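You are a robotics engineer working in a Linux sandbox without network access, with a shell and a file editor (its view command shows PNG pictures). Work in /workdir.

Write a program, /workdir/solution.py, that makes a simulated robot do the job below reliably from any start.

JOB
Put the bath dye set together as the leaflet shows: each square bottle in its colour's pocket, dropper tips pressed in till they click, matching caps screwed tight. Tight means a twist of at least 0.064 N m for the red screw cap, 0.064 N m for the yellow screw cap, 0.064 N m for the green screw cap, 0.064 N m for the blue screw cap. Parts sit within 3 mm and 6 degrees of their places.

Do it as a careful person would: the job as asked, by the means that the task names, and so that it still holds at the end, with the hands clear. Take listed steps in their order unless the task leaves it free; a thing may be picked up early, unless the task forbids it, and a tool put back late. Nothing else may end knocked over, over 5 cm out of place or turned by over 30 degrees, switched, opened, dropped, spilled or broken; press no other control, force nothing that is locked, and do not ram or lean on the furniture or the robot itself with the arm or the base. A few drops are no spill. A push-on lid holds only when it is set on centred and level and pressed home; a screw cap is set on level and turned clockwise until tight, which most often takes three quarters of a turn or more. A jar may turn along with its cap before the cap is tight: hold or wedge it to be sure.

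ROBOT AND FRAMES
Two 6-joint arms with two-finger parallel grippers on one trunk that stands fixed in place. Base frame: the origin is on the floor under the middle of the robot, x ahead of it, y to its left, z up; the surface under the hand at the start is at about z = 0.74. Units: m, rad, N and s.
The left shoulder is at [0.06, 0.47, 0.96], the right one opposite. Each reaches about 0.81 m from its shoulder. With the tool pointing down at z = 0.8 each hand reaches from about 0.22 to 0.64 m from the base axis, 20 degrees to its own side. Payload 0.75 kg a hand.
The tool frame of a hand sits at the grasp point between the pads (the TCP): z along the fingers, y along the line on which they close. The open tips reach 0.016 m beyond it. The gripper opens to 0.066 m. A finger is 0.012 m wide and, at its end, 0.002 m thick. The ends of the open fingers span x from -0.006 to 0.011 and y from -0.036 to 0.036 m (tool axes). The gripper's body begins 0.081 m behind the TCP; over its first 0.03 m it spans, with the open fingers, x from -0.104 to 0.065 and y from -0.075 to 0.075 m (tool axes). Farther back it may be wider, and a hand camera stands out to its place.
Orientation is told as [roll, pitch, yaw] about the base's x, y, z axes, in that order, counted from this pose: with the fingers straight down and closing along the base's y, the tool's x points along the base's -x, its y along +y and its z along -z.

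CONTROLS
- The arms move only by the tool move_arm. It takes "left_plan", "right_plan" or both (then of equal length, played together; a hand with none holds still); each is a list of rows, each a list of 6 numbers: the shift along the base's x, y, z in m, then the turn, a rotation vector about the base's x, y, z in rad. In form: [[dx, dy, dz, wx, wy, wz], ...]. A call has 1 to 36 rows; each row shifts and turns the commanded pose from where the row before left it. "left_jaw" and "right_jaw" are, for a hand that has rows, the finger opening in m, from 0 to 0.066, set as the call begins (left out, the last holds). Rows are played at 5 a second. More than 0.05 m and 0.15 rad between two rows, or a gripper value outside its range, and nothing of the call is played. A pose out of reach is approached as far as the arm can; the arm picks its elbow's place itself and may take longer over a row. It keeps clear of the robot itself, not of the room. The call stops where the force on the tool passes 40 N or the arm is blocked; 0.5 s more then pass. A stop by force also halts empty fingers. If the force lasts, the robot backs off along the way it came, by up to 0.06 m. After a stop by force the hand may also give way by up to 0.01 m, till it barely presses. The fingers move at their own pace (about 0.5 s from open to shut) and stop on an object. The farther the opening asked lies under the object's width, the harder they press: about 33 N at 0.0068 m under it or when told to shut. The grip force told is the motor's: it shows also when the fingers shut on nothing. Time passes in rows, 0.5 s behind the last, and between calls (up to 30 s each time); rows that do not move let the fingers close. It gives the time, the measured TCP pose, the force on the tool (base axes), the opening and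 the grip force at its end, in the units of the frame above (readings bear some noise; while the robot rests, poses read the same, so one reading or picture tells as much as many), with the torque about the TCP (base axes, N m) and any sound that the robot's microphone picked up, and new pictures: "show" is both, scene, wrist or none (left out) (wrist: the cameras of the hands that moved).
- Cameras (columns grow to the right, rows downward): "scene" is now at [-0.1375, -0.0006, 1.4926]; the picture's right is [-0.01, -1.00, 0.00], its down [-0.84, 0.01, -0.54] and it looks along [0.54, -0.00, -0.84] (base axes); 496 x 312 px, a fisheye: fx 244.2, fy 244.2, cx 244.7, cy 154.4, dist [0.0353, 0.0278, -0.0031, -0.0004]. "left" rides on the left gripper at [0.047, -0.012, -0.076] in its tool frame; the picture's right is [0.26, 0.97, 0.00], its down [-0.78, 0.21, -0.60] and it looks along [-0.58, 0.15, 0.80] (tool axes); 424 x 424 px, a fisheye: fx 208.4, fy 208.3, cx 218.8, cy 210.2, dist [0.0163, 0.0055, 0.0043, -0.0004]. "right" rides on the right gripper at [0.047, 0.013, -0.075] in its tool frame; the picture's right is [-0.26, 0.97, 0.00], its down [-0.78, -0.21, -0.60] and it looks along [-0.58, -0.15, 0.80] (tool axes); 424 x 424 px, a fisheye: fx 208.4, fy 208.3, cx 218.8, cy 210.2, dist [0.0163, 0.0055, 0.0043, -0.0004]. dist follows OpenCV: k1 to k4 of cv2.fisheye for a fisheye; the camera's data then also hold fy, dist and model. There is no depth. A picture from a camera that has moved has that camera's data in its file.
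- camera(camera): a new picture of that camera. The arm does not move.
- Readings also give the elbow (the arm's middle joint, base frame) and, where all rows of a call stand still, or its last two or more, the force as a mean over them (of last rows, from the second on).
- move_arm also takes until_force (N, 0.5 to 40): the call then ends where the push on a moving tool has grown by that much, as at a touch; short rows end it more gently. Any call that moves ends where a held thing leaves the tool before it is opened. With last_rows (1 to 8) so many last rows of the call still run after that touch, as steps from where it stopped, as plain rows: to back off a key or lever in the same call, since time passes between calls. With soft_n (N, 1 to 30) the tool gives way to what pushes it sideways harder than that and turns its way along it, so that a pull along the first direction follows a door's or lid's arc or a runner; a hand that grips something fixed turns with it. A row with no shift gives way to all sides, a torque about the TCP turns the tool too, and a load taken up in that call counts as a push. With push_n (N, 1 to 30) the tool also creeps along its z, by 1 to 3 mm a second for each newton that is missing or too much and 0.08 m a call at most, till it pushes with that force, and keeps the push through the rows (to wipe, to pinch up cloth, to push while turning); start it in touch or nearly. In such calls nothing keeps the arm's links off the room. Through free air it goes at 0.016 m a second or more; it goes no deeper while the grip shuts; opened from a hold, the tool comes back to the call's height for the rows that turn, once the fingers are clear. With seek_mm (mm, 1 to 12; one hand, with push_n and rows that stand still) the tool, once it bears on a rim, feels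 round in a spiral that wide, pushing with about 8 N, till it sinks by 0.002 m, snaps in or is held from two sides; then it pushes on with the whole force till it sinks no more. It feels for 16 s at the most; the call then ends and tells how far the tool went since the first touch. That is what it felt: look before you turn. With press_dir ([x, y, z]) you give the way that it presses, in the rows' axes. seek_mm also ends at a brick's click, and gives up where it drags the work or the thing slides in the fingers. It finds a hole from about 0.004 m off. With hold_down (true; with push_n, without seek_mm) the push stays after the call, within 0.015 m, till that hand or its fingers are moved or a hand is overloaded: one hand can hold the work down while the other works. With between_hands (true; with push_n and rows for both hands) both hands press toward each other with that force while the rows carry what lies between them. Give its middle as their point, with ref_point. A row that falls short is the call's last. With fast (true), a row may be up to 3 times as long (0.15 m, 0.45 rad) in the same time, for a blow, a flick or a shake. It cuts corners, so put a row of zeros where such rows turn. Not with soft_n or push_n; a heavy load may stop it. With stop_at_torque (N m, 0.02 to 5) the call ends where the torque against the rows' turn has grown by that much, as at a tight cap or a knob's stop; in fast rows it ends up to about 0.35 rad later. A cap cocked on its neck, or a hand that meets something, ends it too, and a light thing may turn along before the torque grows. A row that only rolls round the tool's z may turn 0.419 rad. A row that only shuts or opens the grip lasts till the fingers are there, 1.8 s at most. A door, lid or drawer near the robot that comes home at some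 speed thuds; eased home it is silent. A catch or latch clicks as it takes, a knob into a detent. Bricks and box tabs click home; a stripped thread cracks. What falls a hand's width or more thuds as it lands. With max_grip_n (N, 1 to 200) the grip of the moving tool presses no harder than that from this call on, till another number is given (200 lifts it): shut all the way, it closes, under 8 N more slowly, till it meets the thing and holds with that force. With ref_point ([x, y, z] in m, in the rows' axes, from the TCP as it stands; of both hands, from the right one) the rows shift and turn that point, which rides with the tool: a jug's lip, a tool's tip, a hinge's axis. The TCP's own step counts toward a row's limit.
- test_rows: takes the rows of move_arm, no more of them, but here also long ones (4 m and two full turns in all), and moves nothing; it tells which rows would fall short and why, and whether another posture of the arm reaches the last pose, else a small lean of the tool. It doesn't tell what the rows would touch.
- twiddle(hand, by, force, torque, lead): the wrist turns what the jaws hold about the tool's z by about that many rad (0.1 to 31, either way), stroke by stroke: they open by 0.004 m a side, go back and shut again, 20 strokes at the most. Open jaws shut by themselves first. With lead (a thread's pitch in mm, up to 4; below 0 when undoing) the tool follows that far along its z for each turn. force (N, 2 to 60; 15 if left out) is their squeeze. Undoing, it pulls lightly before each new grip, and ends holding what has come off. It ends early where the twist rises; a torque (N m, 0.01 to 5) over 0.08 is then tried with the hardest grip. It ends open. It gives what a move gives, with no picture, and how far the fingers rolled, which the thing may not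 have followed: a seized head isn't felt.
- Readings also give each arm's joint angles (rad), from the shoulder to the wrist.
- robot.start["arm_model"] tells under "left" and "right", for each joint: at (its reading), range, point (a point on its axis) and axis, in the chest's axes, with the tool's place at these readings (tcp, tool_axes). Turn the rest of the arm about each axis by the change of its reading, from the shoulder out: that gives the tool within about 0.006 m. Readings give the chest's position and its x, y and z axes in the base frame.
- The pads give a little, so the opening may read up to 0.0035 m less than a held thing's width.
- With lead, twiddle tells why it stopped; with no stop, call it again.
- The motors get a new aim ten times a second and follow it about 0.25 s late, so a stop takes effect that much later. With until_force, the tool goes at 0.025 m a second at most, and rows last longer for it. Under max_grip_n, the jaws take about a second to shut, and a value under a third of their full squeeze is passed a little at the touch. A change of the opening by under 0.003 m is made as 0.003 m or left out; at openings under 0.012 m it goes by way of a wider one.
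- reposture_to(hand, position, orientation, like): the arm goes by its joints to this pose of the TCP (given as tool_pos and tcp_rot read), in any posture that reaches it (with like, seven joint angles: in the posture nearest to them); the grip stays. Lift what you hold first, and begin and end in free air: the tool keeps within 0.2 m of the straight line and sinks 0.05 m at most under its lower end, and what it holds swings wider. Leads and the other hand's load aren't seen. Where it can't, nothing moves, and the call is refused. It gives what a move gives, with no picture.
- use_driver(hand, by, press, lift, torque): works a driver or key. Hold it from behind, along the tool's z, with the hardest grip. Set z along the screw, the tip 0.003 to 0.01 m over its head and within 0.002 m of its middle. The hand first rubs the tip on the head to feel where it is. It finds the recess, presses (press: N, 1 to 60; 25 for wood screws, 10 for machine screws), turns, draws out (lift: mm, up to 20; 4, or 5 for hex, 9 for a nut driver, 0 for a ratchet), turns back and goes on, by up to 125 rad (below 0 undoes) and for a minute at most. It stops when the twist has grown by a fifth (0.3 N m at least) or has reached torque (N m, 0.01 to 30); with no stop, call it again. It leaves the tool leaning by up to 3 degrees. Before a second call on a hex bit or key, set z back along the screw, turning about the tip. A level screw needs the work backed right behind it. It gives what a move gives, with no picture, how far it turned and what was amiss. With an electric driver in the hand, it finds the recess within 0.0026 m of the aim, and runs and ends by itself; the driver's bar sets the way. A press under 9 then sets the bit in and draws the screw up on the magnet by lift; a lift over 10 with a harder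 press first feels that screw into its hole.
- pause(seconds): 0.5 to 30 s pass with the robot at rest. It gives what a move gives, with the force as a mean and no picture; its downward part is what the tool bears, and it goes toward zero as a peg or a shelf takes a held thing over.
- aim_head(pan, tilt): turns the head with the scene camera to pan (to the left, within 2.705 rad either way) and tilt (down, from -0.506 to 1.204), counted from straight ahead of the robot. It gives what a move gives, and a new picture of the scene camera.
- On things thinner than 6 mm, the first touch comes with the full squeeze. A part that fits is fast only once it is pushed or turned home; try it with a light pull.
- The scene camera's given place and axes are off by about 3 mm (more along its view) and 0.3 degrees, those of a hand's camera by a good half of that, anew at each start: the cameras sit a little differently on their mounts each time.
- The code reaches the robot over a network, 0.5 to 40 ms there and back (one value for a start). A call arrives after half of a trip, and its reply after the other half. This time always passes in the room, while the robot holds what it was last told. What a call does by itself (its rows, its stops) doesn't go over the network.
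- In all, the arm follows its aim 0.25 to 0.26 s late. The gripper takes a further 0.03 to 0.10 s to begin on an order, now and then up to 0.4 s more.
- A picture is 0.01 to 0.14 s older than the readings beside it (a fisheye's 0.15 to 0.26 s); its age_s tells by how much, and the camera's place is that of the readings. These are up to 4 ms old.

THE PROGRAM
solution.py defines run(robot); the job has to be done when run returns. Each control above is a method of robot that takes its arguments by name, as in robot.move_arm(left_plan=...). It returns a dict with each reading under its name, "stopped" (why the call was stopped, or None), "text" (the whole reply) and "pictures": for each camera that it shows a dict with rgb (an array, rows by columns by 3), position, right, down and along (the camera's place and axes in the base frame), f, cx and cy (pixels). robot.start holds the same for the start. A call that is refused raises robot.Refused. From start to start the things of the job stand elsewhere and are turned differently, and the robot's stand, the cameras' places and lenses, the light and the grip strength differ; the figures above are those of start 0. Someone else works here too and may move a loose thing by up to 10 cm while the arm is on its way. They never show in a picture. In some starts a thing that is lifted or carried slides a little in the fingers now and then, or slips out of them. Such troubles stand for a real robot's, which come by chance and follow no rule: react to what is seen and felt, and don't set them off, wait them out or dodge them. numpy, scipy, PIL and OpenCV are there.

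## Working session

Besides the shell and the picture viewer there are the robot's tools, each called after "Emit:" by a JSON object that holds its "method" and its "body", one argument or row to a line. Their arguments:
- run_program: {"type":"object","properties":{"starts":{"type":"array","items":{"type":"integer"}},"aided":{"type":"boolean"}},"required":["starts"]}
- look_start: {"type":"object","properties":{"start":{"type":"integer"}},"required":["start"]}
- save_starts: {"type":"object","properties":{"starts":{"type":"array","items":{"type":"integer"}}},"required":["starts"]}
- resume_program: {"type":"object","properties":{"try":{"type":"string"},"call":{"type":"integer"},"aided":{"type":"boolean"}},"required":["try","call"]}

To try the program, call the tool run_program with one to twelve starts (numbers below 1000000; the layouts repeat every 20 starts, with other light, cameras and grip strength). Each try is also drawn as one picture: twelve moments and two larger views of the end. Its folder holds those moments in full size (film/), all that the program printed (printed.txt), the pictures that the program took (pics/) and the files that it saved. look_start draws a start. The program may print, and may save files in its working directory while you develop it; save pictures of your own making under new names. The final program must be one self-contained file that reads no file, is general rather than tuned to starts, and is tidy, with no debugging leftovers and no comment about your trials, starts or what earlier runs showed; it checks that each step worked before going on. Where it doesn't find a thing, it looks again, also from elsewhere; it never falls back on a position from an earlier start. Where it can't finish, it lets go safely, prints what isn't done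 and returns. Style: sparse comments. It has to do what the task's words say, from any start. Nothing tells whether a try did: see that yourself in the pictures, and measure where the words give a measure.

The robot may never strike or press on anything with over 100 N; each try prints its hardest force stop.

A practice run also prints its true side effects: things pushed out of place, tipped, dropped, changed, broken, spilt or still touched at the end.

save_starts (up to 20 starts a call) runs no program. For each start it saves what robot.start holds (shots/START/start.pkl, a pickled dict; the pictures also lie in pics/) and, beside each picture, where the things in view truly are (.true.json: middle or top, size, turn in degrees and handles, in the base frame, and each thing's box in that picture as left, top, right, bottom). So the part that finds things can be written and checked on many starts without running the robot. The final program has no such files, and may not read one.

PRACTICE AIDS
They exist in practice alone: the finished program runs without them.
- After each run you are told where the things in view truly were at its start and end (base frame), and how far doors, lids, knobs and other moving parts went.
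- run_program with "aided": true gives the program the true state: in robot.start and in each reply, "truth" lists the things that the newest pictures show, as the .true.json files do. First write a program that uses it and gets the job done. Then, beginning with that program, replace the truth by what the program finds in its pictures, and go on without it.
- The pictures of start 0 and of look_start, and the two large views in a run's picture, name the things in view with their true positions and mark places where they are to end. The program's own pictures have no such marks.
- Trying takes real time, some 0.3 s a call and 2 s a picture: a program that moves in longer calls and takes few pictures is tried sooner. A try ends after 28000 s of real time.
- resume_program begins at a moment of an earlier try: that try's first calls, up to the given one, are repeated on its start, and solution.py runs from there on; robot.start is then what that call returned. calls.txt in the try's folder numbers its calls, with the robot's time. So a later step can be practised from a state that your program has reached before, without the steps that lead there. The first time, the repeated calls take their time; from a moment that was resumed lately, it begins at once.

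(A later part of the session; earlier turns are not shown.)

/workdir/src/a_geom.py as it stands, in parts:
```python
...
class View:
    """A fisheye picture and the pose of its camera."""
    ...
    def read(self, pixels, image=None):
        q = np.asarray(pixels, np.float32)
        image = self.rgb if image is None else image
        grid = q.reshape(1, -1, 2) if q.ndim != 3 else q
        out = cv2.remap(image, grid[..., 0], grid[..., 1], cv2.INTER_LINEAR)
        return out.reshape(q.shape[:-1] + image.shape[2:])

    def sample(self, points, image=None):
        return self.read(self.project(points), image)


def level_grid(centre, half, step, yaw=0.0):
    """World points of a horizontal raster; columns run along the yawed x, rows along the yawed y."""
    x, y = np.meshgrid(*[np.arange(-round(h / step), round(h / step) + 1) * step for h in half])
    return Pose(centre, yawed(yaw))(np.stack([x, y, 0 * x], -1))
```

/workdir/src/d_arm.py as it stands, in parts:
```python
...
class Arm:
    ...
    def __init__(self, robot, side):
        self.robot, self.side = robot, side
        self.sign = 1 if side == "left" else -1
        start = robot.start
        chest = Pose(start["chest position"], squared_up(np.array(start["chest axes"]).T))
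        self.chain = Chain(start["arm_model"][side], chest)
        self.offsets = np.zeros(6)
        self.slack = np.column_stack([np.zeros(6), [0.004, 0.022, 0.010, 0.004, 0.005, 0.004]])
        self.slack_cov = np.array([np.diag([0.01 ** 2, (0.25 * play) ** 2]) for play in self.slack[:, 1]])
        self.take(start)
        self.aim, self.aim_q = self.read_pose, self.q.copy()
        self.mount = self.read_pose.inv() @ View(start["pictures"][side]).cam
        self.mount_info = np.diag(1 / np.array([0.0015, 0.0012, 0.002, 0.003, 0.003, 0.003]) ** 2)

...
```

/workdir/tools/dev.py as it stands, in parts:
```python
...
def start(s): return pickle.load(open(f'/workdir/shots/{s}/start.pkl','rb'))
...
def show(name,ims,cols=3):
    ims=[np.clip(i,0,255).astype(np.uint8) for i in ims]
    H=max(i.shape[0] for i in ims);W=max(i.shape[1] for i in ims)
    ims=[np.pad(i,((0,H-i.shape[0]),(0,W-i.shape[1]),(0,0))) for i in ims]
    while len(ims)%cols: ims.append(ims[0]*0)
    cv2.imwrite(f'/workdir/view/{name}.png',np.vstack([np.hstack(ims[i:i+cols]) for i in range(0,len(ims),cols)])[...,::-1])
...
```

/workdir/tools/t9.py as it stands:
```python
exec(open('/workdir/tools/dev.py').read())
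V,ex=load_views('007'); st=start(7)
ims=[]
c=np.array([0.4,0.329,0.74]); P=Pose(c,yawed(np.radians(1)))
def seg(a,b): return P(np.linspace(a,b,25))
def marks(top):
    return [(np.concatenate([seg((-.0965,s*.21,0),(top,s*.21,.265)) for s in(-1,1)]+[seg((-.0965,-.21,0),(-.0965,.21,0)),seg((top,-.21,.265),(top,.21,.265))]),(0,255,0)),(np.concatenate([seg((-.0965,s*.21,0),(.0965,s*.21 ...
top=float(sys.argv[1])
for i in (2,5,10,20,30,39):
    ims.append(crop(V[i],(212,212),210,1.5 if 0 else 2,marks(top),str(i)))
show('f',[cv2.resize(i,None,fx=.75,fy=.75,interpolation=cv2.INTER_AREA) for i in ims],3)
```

View /workdir/view/f.png

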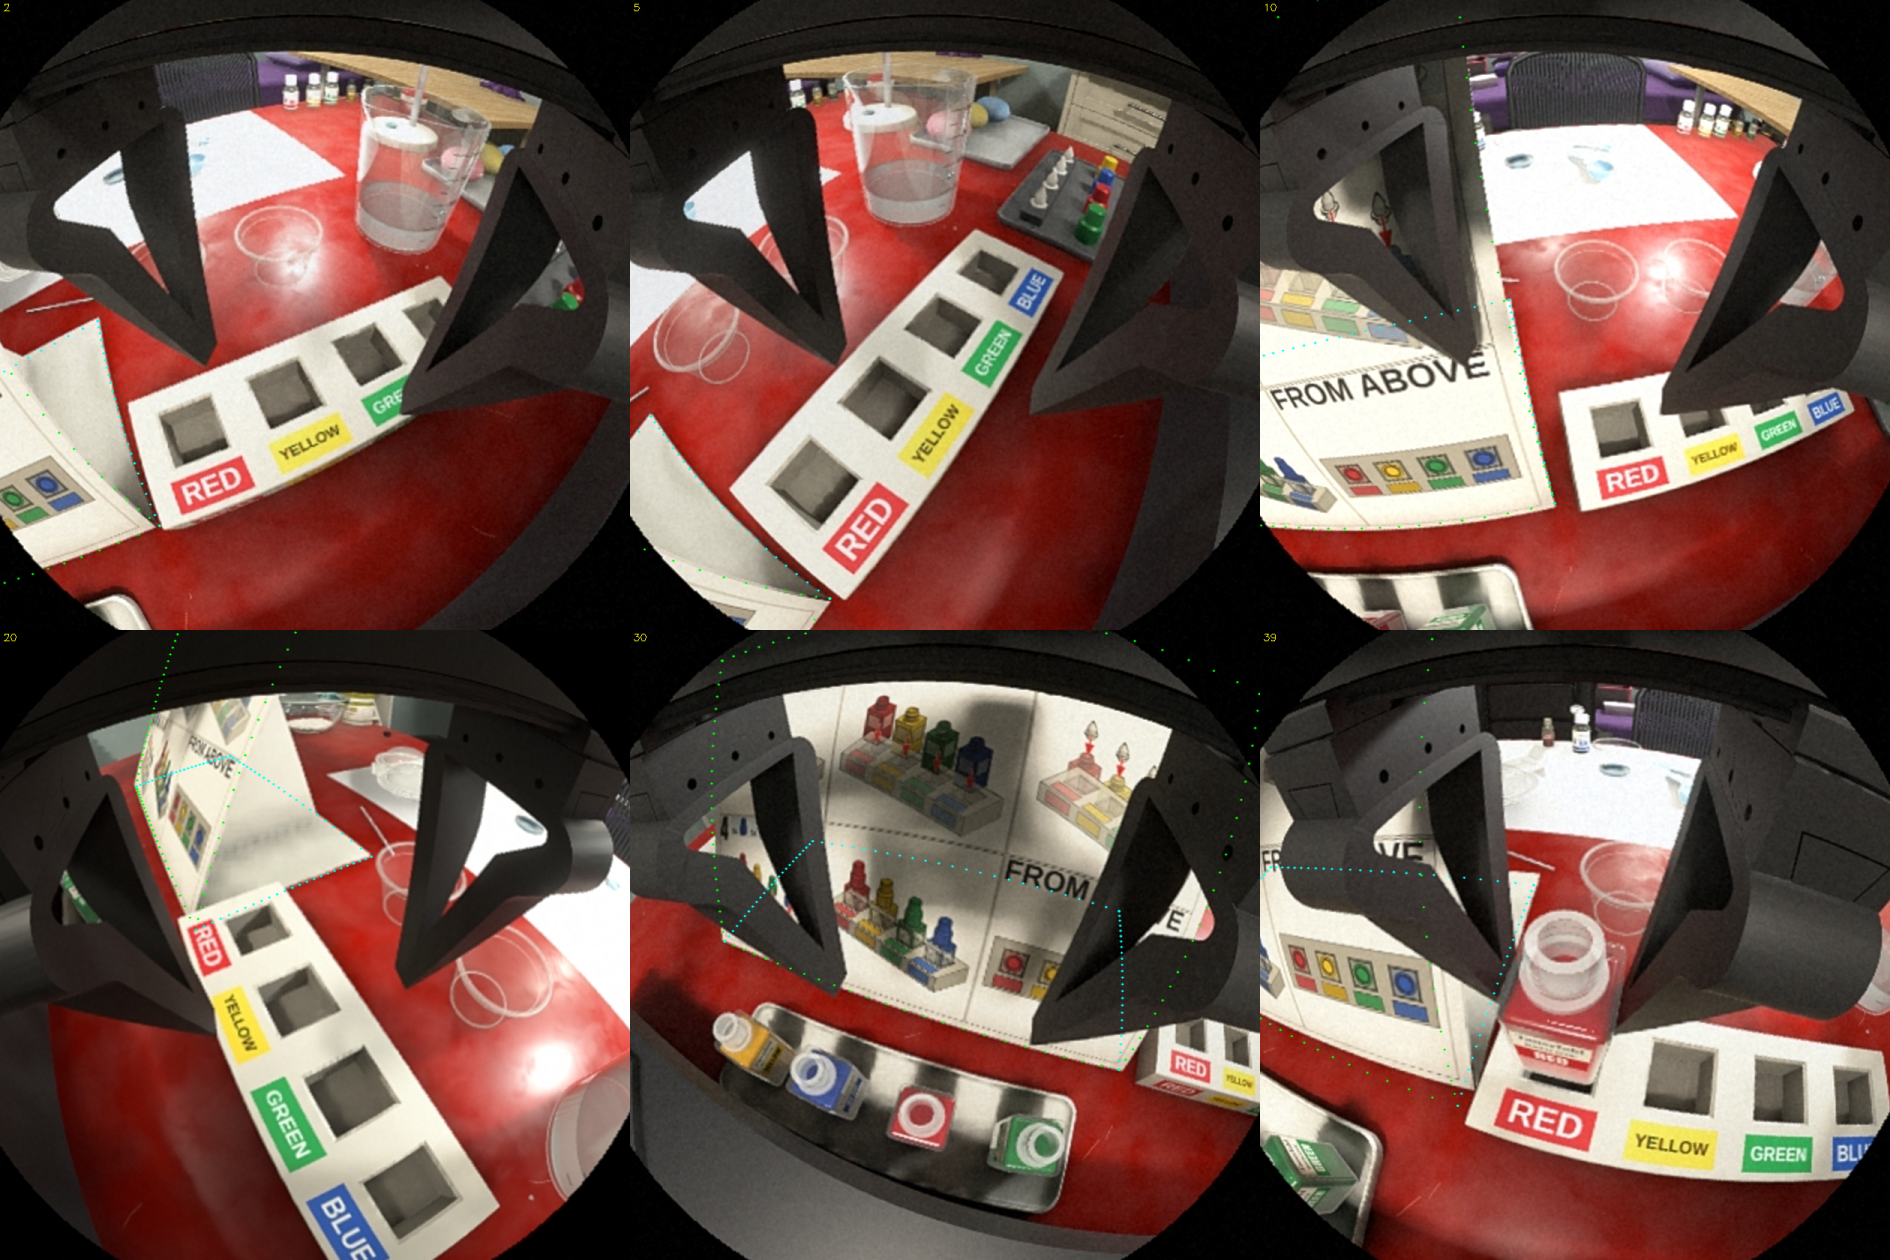

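```bash
cd /workdir && sed -i 's/for i in (2,5,10,20,30,39)/for i in (0,4,10,20,27,30)/' tools/t9.py && python3 tools/t9.py 0.0; grep -h -o 'leaflet[^;]*' runs/*/printed.txt | head; python3 - <<'E'
exec(open('/workdir/tools/dev.py').read())
ims=[]
for s in range(20):
    v=View(start(s)['pictures']['scene'])
    g=level_grid((0.42,0.15,0.74),(0.5,0.3),0.002,-np.pi/2)[::-1]
    im=v.sample(g); im=np.clip(im,0,255).astype(np.uint8).copy(); cv2.putText(im,str(s),(4,16),0,0.6,(255,255,0),2); ims.append(im)
show('g',ims,4)
E
```

```text
(no output)
```

View /workdir/view/f.png

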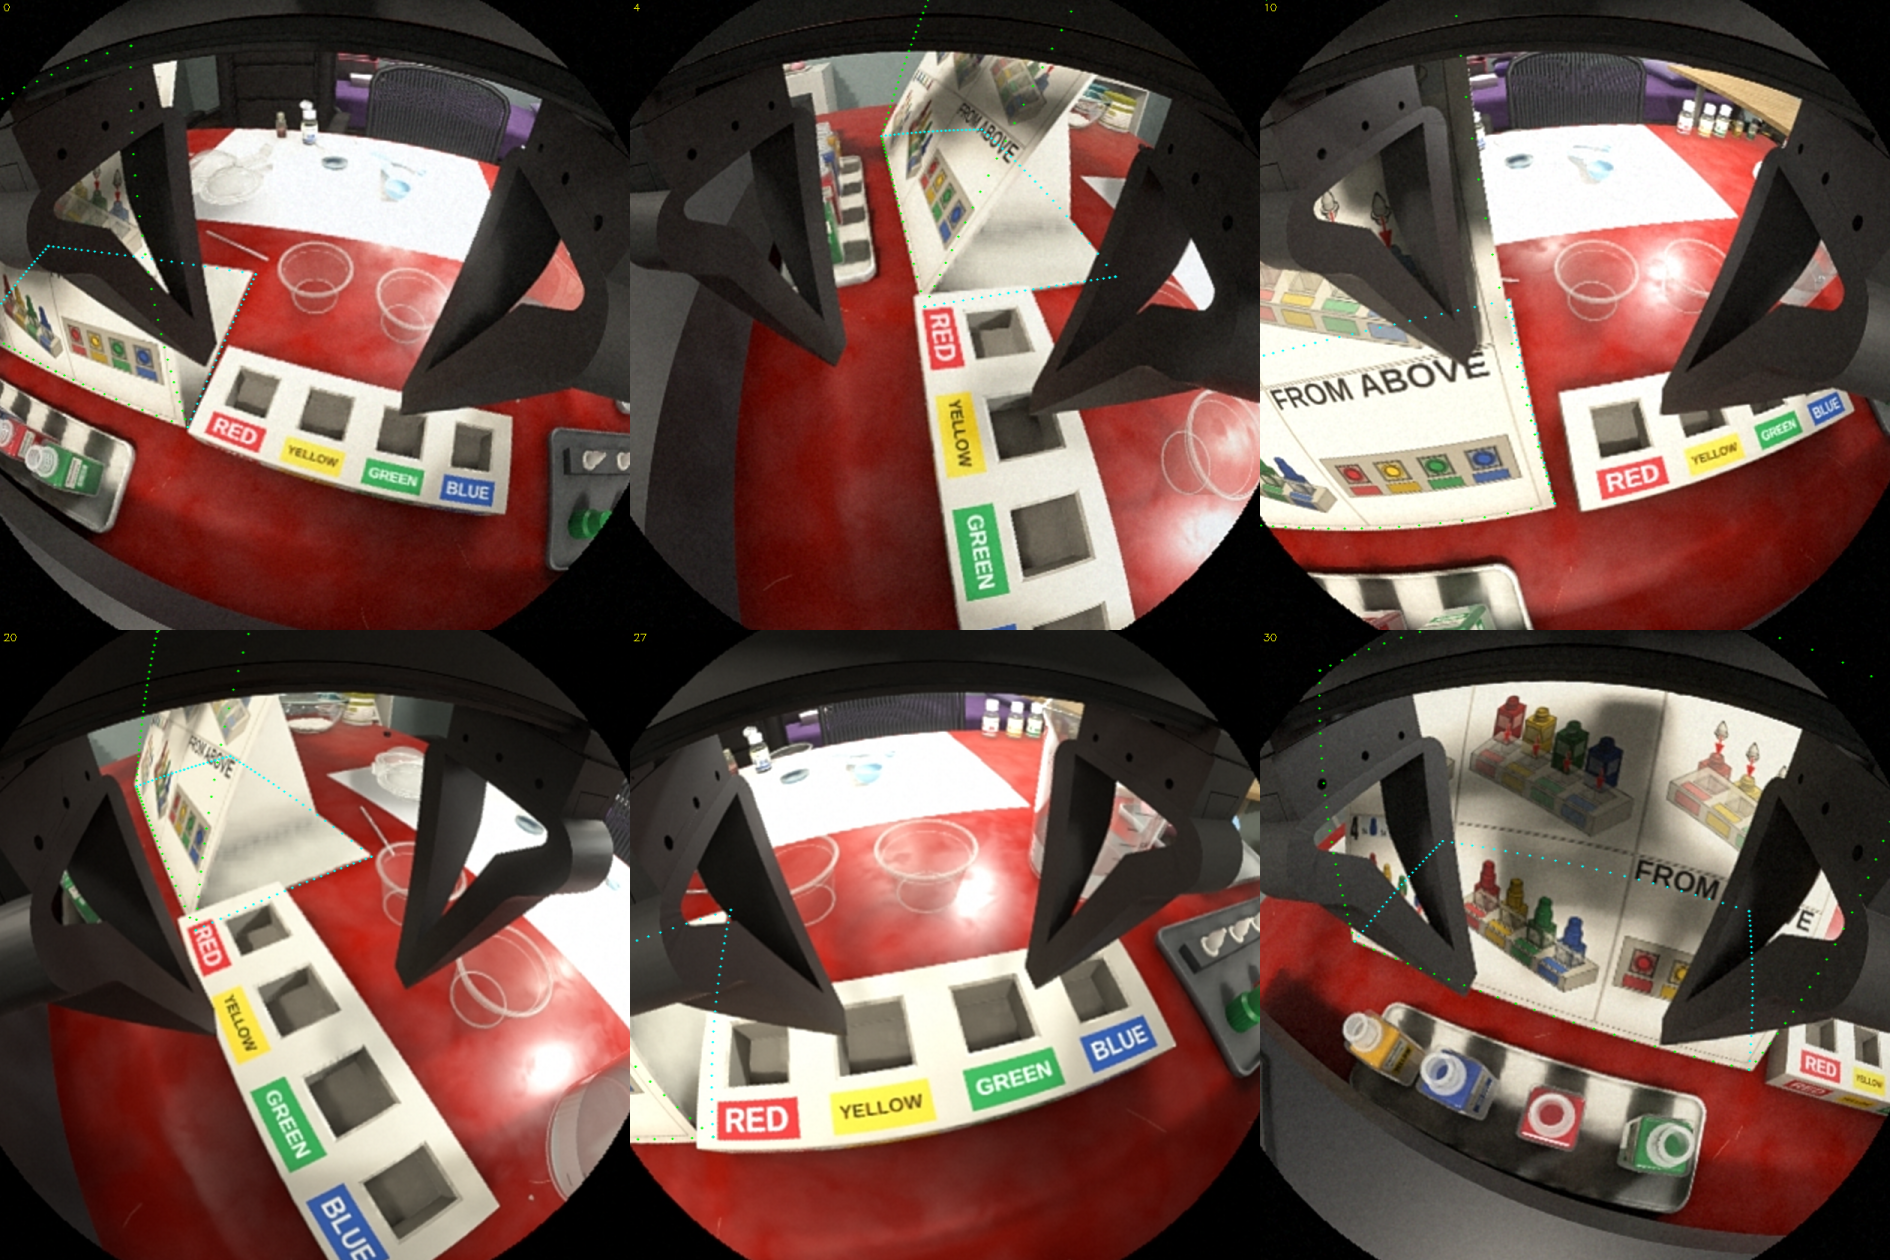

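View /workdir/view/g.png

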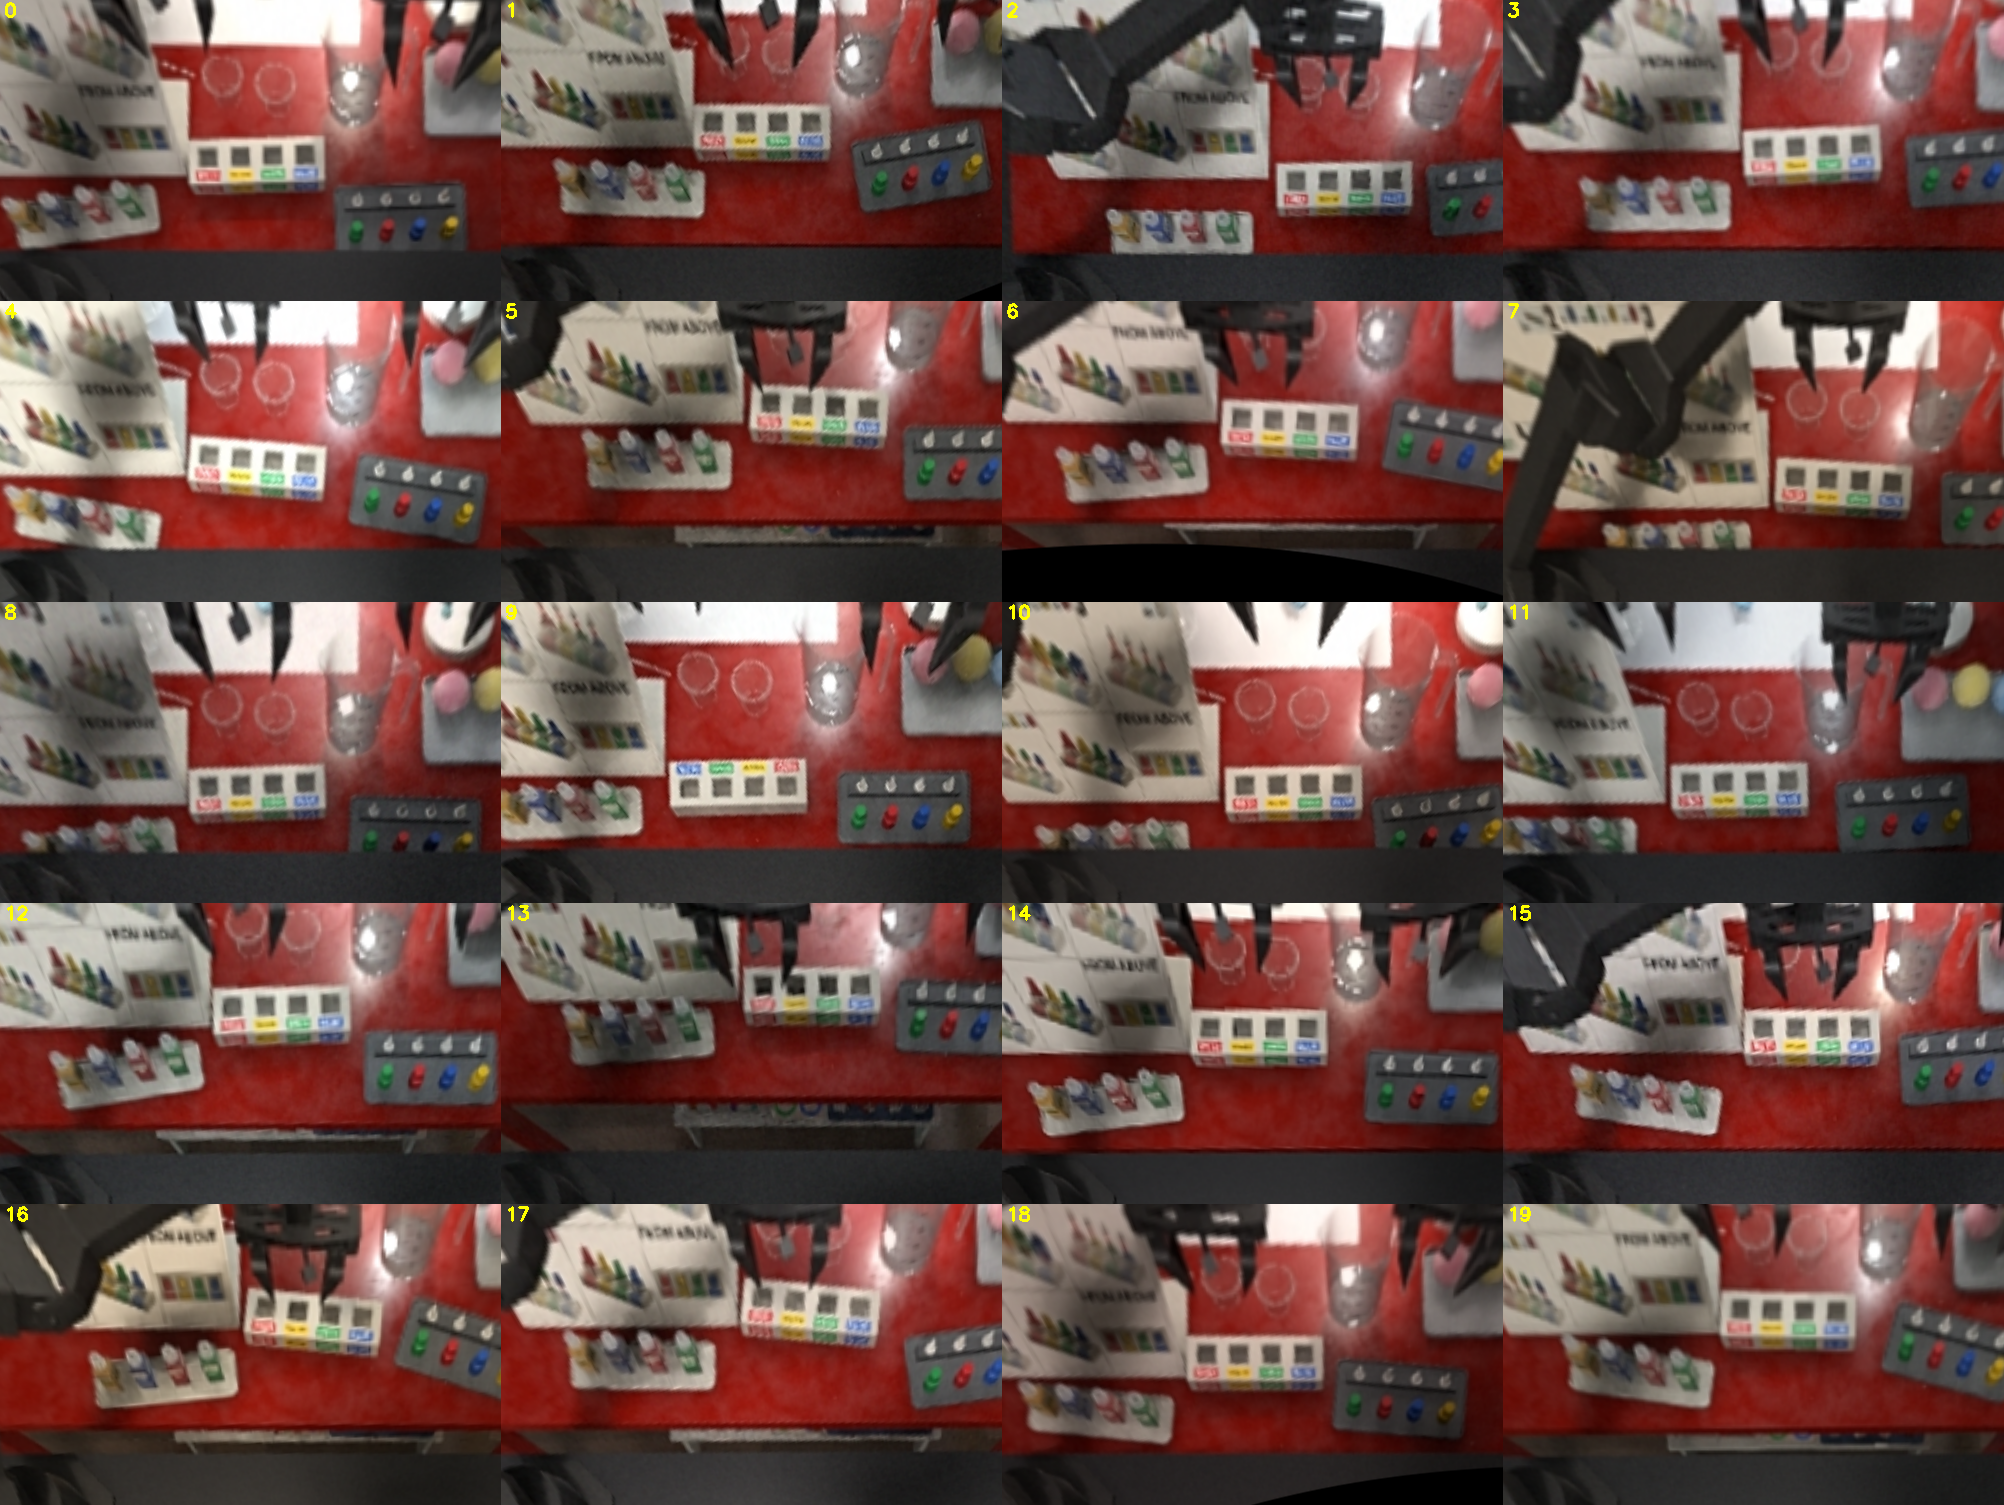

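```bash
cd /workdir; ls; ls src tools runs; wc -l src/* tools/*; cat src/a_geom.py src/b_edges.py
```

```text
__pycache__
pics
runs
shots
solution.py
src
start0
tools
view
runs:
002_start1
003_start0
004_start3
005_start10
006_start2
007_start7
008_start7
009_start7

src:
a_geom.py
b_edges.py
c_fingers.py
c_stand.py
d_arm.py

tools:
a1.py
a2.py
a3.py
a4.py
a5.py
a6.py
base.py
dev.py
e1.py
e2.py
e3.py
e4.py
e5.py
e6.py
kin.py
lay.py
mk.sh
mont.py
reach.py
sv.py
t1.py
t2.py
t3.py
t4.py
t5.py
t6.py
t7.py
t8.py
t9.py
vis.py
xlib.py
  117 src/a_geom.py
  112 src/b_edges.py
   32 src/c_fingers.py
   56 src/c_stand.py
  220 src/d_arm.py
   13 tools/a1.py
   22 tools/a2.py
   55 tools/a3.py
   26 tools/a4.py
   25 tools/a5.py
   33 tools/a6.py
   25 tools/base.py
   30 tools/dev.py
   24 tools/e1.py
   29 tools/e2.py
   28 tools/e3.py
   21 tools/e4.py
   16 tools/e5.py
   19 tools/e6.py
   25 tools/kin.py
    9 tools/lay.py
    2 tools/mk.sh
   13 tools/mont.py
   15 tools/reach.py
   12 tools/sv.py
    7 tools/t1.py
   10 tools/t2.py
   13 tools/t3.py
   24 tools/t4.py
   43 tools/t5.py
    9 tools/t6.py
   35 tools/t7.py
   10 tools/t8.py
   11 tools/t9.py
   47 tools/vis.py
   49 tools/xlib.py
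 1237 total
"""Assembles the bath dye set: bottles into their pockets, dropper tips pressed in, caps screwed on."""
import cv2
import numpy as np
from scipy.spatial.transform import Rotation

UP = np.array([0.0, 0.0, 1.0])
DOWNWARD = np.diag([-1.0, 1.0, -1.0])
TABLE = 0.74


def turn(w):
    return cv2.Rodrigues(np.asarray(w, float))[0]


def turn_of(R):
    return Rotation.from_matrix(R).as_rotvec()


def yawed(angle):
    return turn([0.0, 0.0, angle])


def yaw_of(R):
    return float(np.arctan2(R[1, 0], R[0, 0]))


def wrap(angle, period=2 * np.pi):
    return (angle + period / 2) % period - period / 2


def norm(v):
    return float(np.linalg.norm(v))


def unit(v):
    return v / (np.linalg.norm(v, axis=-1, keepdims=True) + 1e-12)


class Pose:
    def __init__(self, p, R=None):
        self.p = np.array(p, float)
        self.R = np.eye(3) if R is None else np.array(R, float)

    def __call__(self, points):
        return np.asarray(points, float) @ self.R.T + self.p

    def __matmul__(self, other):
        return Pose(self(other.p), self.R @ other.R)

    def inv(self):
        return Pose(-self.R.T @ self.p, self.R.T)

    def moved(self, shift, spin=(0, 0, 0)):
        return Pose(self.p + shift, turn(spin) @ self.R)

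    def to(self, other):
        return np.r_[other.p - self.p, turn_of(other.R @ self.R.T)]

    def raised(self, height):
        return Pose(self.p + height * UP, self.R)


def squared_up(M):
    u, _, v = np.linalg.svd(np.asarray(M, float))
    return u @ v


class View:
    """A fisheye picture and the pose of its camera."""

    def __init__(self, picture):
        self.rgb = np.asarray(picture["rgb"], np.float32)
        self.f = np.array([picture["f"], picture.get("fy", picture["f"])])
        self.centre = np.array([picture["cx"], picture["cy"]])
        self.k = np.asarray(picture.get("dist", np.zeros(4)), float)
        axes = np.array([picture["right"], picture["down"], picture["along"]]).T
        self.cam = Pose(picture["position"], squared_up(axes))
        self.free = np.ones(self.rgb.shape[:2], np.float32)
        self.tool = None

    def bend(self, t):
        s = t * t
        return t * (1 + s * (self.k[0] + s * (self.k[1] + s * (self.k[2] + s * self.k[3]))))

    def project(self, points):
        c = (np.asarray(points) - self.cam.p) @ self.cam.R
        r = np.hypot(c[..., 0], c[..., 1]) + 1e-12
        angle = np.minimum(np.arctan2(r, c[..., 2]), 1.6)
        return c[..., :2] * (self.bend(angle) / r)[..., None] * self.f + self.centre

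    def rays(self, pixels):
        m = (np.asarray(pixels, float) - self.centre) / self.f
        d = np.hypot(m[..., 0], m[..., 1]) + 1e-12
        grid = np.linspace(0, 1.6, 400)
        t = np.interp(d, self.bend(grid), grid)
        return np.concatenate([m * (np.sin(t) / d)[..., None], np.cos(t)[..., None]], -1) @ self.cam.R.T

    def on_level(self, pixels, z):
        r = self.rays(pixels)
        return self.cam.p + r * ((z - self.cam.p[2]) / r[..., 2])[..., None]

    def read(self, pixels, image=None):
        q = np.asarray(pixels, np.float32)
        image = self.rgb if image is None else image
        grid = q.reshape(1, -1, 2) if q.ndim != 3 else q
        out = cv2.remap(image, grid[..., 0], grid[..., 1], cv2.INTER_LINEAR)
        return out.reshape(q.shape[:-1] + image.shape[2:])

    def sample(self, points, image=None):
        return self.read(self.project(points), image)


def level_grid(centre, half, step, yaw=0.0):
    """World points of a horizontal raster; columns run along the yawed x, rows along the yawed y."""
    x, y = np.meshgrid(*[np.arange(-round(h / step), round(h / step) + 1) * step for h in half])
    return Pose(centre, yawed(yaw))(np.stack([x, y, 0 * x], -1))


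class Edges:
    """Samples on a thing's edges: point, tangent, outward normal, and the colour step expected outward."""

    def __init__(self, point, tangent, normal, step, group=0):
        self.point, self.tangent, self.normal = point, tangent, normal
        self.step = np.broadcast_to(np.asarray(step, float), point.shape).copy()
        self.group = np.broadcast_to(group, len(point)).copy()

    def fields(self):
        return self.point, self.tangent, self.normal, self.step, self.group

    def __add__(self, other):
        return Edges(*[np.concatenate(pair) for pair in zip(self.fields(), other.fields())])

    def __getitem__(self, keep):
        return Edges(*[f[keep] for f in self.fields()])

    def __len__(self):
        return len(self.point)


def joined(parts):
    return sum(parts[1:], parts[0])


def line(a, b, normal, step, group=0, spacing=0.003):
    a, b = np.array(a, float), np.array(b, float)
    t = np.linspace(0, 1, max(2, int(norm(b - a) / spacing) + 1))[:, None]
    ones = np.ones_like(t)
    return Edges(a + t * (b - a), ones * unit(b - a), ones * np.array(normal, float), step, group)


def rectangle(centre, size, step, group=0, spacing=0.003, trim=0.003):
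    sides = []
    for axis in (0, 1):
        along = np.eye(3)[1 - axis] * (size[1 - axis] / 2 - trim)
        for normal in (np.eye(3)[axis], -np.eye(3)[axis]):
            middle = np.array(centre) + normal * size[axis] / 2
            sides.append(line(middle - along, middle + along, normal, step, group, spacing))
    return joined(sides)


def circle(radius, z, step, group=0, count=48):
    a = np.arange(count) * 2 * np.pi / count
    normal = np.stack([np.cos(a), np.sin(a), 0 * a], 1)
    return Edges(normal * radius + z * UP, np.cross(UP, normal), normal, step, group)


def find_edges(view, edges, pose, reach):
    """Looks across each projected sample for the expected step; gives its pixel, direction and strength."""
    at = view.project(pose(edges.point))
    along = unit(view.project(pose(edges.point + 1e-4 * edges.tangent)) - at)
    across = along[:, ::-1] * [-1, 1]
    outward = view.project(pose(edges.point + 1e-4 * edges.normal)) - at
    across *= np.sign((outward * across).sum(1))[:, None]
    s = np.arange(-reach - 1, reach + 1.01, 0.5)
    track = at[:, None] + across[:, None] * s[:, None]
    profile = sum(view.read(track + k * along[:, None]) for k in (-1, 0, 1)) / 3
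    change = (profile[:, 3:] - profile[:, :-3]) / 1.5
    slope = (change * edges.step[:, None]).sum(2)
    unsigned = ~edges.step.any(1)
    slope[unsigned] = np.linalg.norm(change[unsigned], axis=2) / np.sqrt(3)
    s = (s[3:] + s[:-3]) / 2
    k = np.argmax((slope * np.exp(-0.5 * (s / (reach + 0.5)) ** 2))[:, 1:-1], 1) + 1
    i = np.arange(len(at))
    a, b, c = slope[i, k - 1], slope[i, k], slope[i, k + 1]
    offset = s[k] + 0.25 * np.clip((a - c) / np.minimum(a - 2 * b + c, -1e-6), -2, 2)
    found = at + across * offset[:, None]
    seen = np.minimum(view.read(at, view.free), view.read(found, view.free)) > 0.9
    return found, across, np.where((b >= a) & (b >= c), b, 0) * seen, seen


class Fit:
    def __init__(self, pose, info, hits, seen):
        self.pose, self.info, self.hits, self.seen = pose, info, hits, seen
        self.share = hits / max(seen, 1)


def fit_edges(view, model, pose, sigma, reaches=(6, 4, 3, 2, 2), floor=5.0, prior=None):
    """Refines a pose so that the edges of model(pose) meet the picture's.

    sigma holds the prior's spread: shifts along, then turns about, the thing's own axes.
    Each group of edges may lie a little outward or inward, as blur and glare make it.
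    """
    prior = prior or pose
    weight = 1 / np.asarray(sigma, float) ** 2
    bias = np.zeros(4)
    for reach in reaches:
        edges = model(pose)
        if len(edges) < 6:
            return Fit(pose, np.zeros((6, 6)), 0, 0)
        found, across, strength, seen = find_edges(view, edges, pose, reach)
        use = strength > floor
        point, found, across = edges.point[use], found[use], across[use]
        groups = np.eye(4)[edges.group[use]]
        scale = max(0.45, reach / 4)
        for _ in range(3):
            def miss(x):
                return ((view.project((pose @ Pose(x[:3], turn(x[3:])))(point)) - found) * across).sum(1)
            r = miss(np.zeros(6))
            J = np.column_stack([(miss(1e-5 * e) - r) / 1e-5 for e in np.eye(6)] + [groups])
            r = r + groups @ bias
            w = 1 / (1 + (r / scale) ** 2) ** 2 / (2 * scale) ** 2
            away = prior.inv() @ pose
            H = J.T @ (J * w[:, None]) + np.diag(np.r_[weight, np.full(4, 1 / 0.25 ** 2)])
            g = J.T @ (w * r) + np.r_[weight * np.r_[away.p, turn_of(away.R)], bias / 0.25 ** 2]
            x = -np.linalg.solve(H, g)
            pose, bias = pose @ Pose(x[:3], turn(x[3:6])), bias + x[6:]
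    info = np.linalg.inv(np.linalg.inv(H)[:6, :6]) - np.diag(weight)
    return Fit(pose, info, int((np.abs(r) < 0.8).sum()), int(seen.sum()))
```

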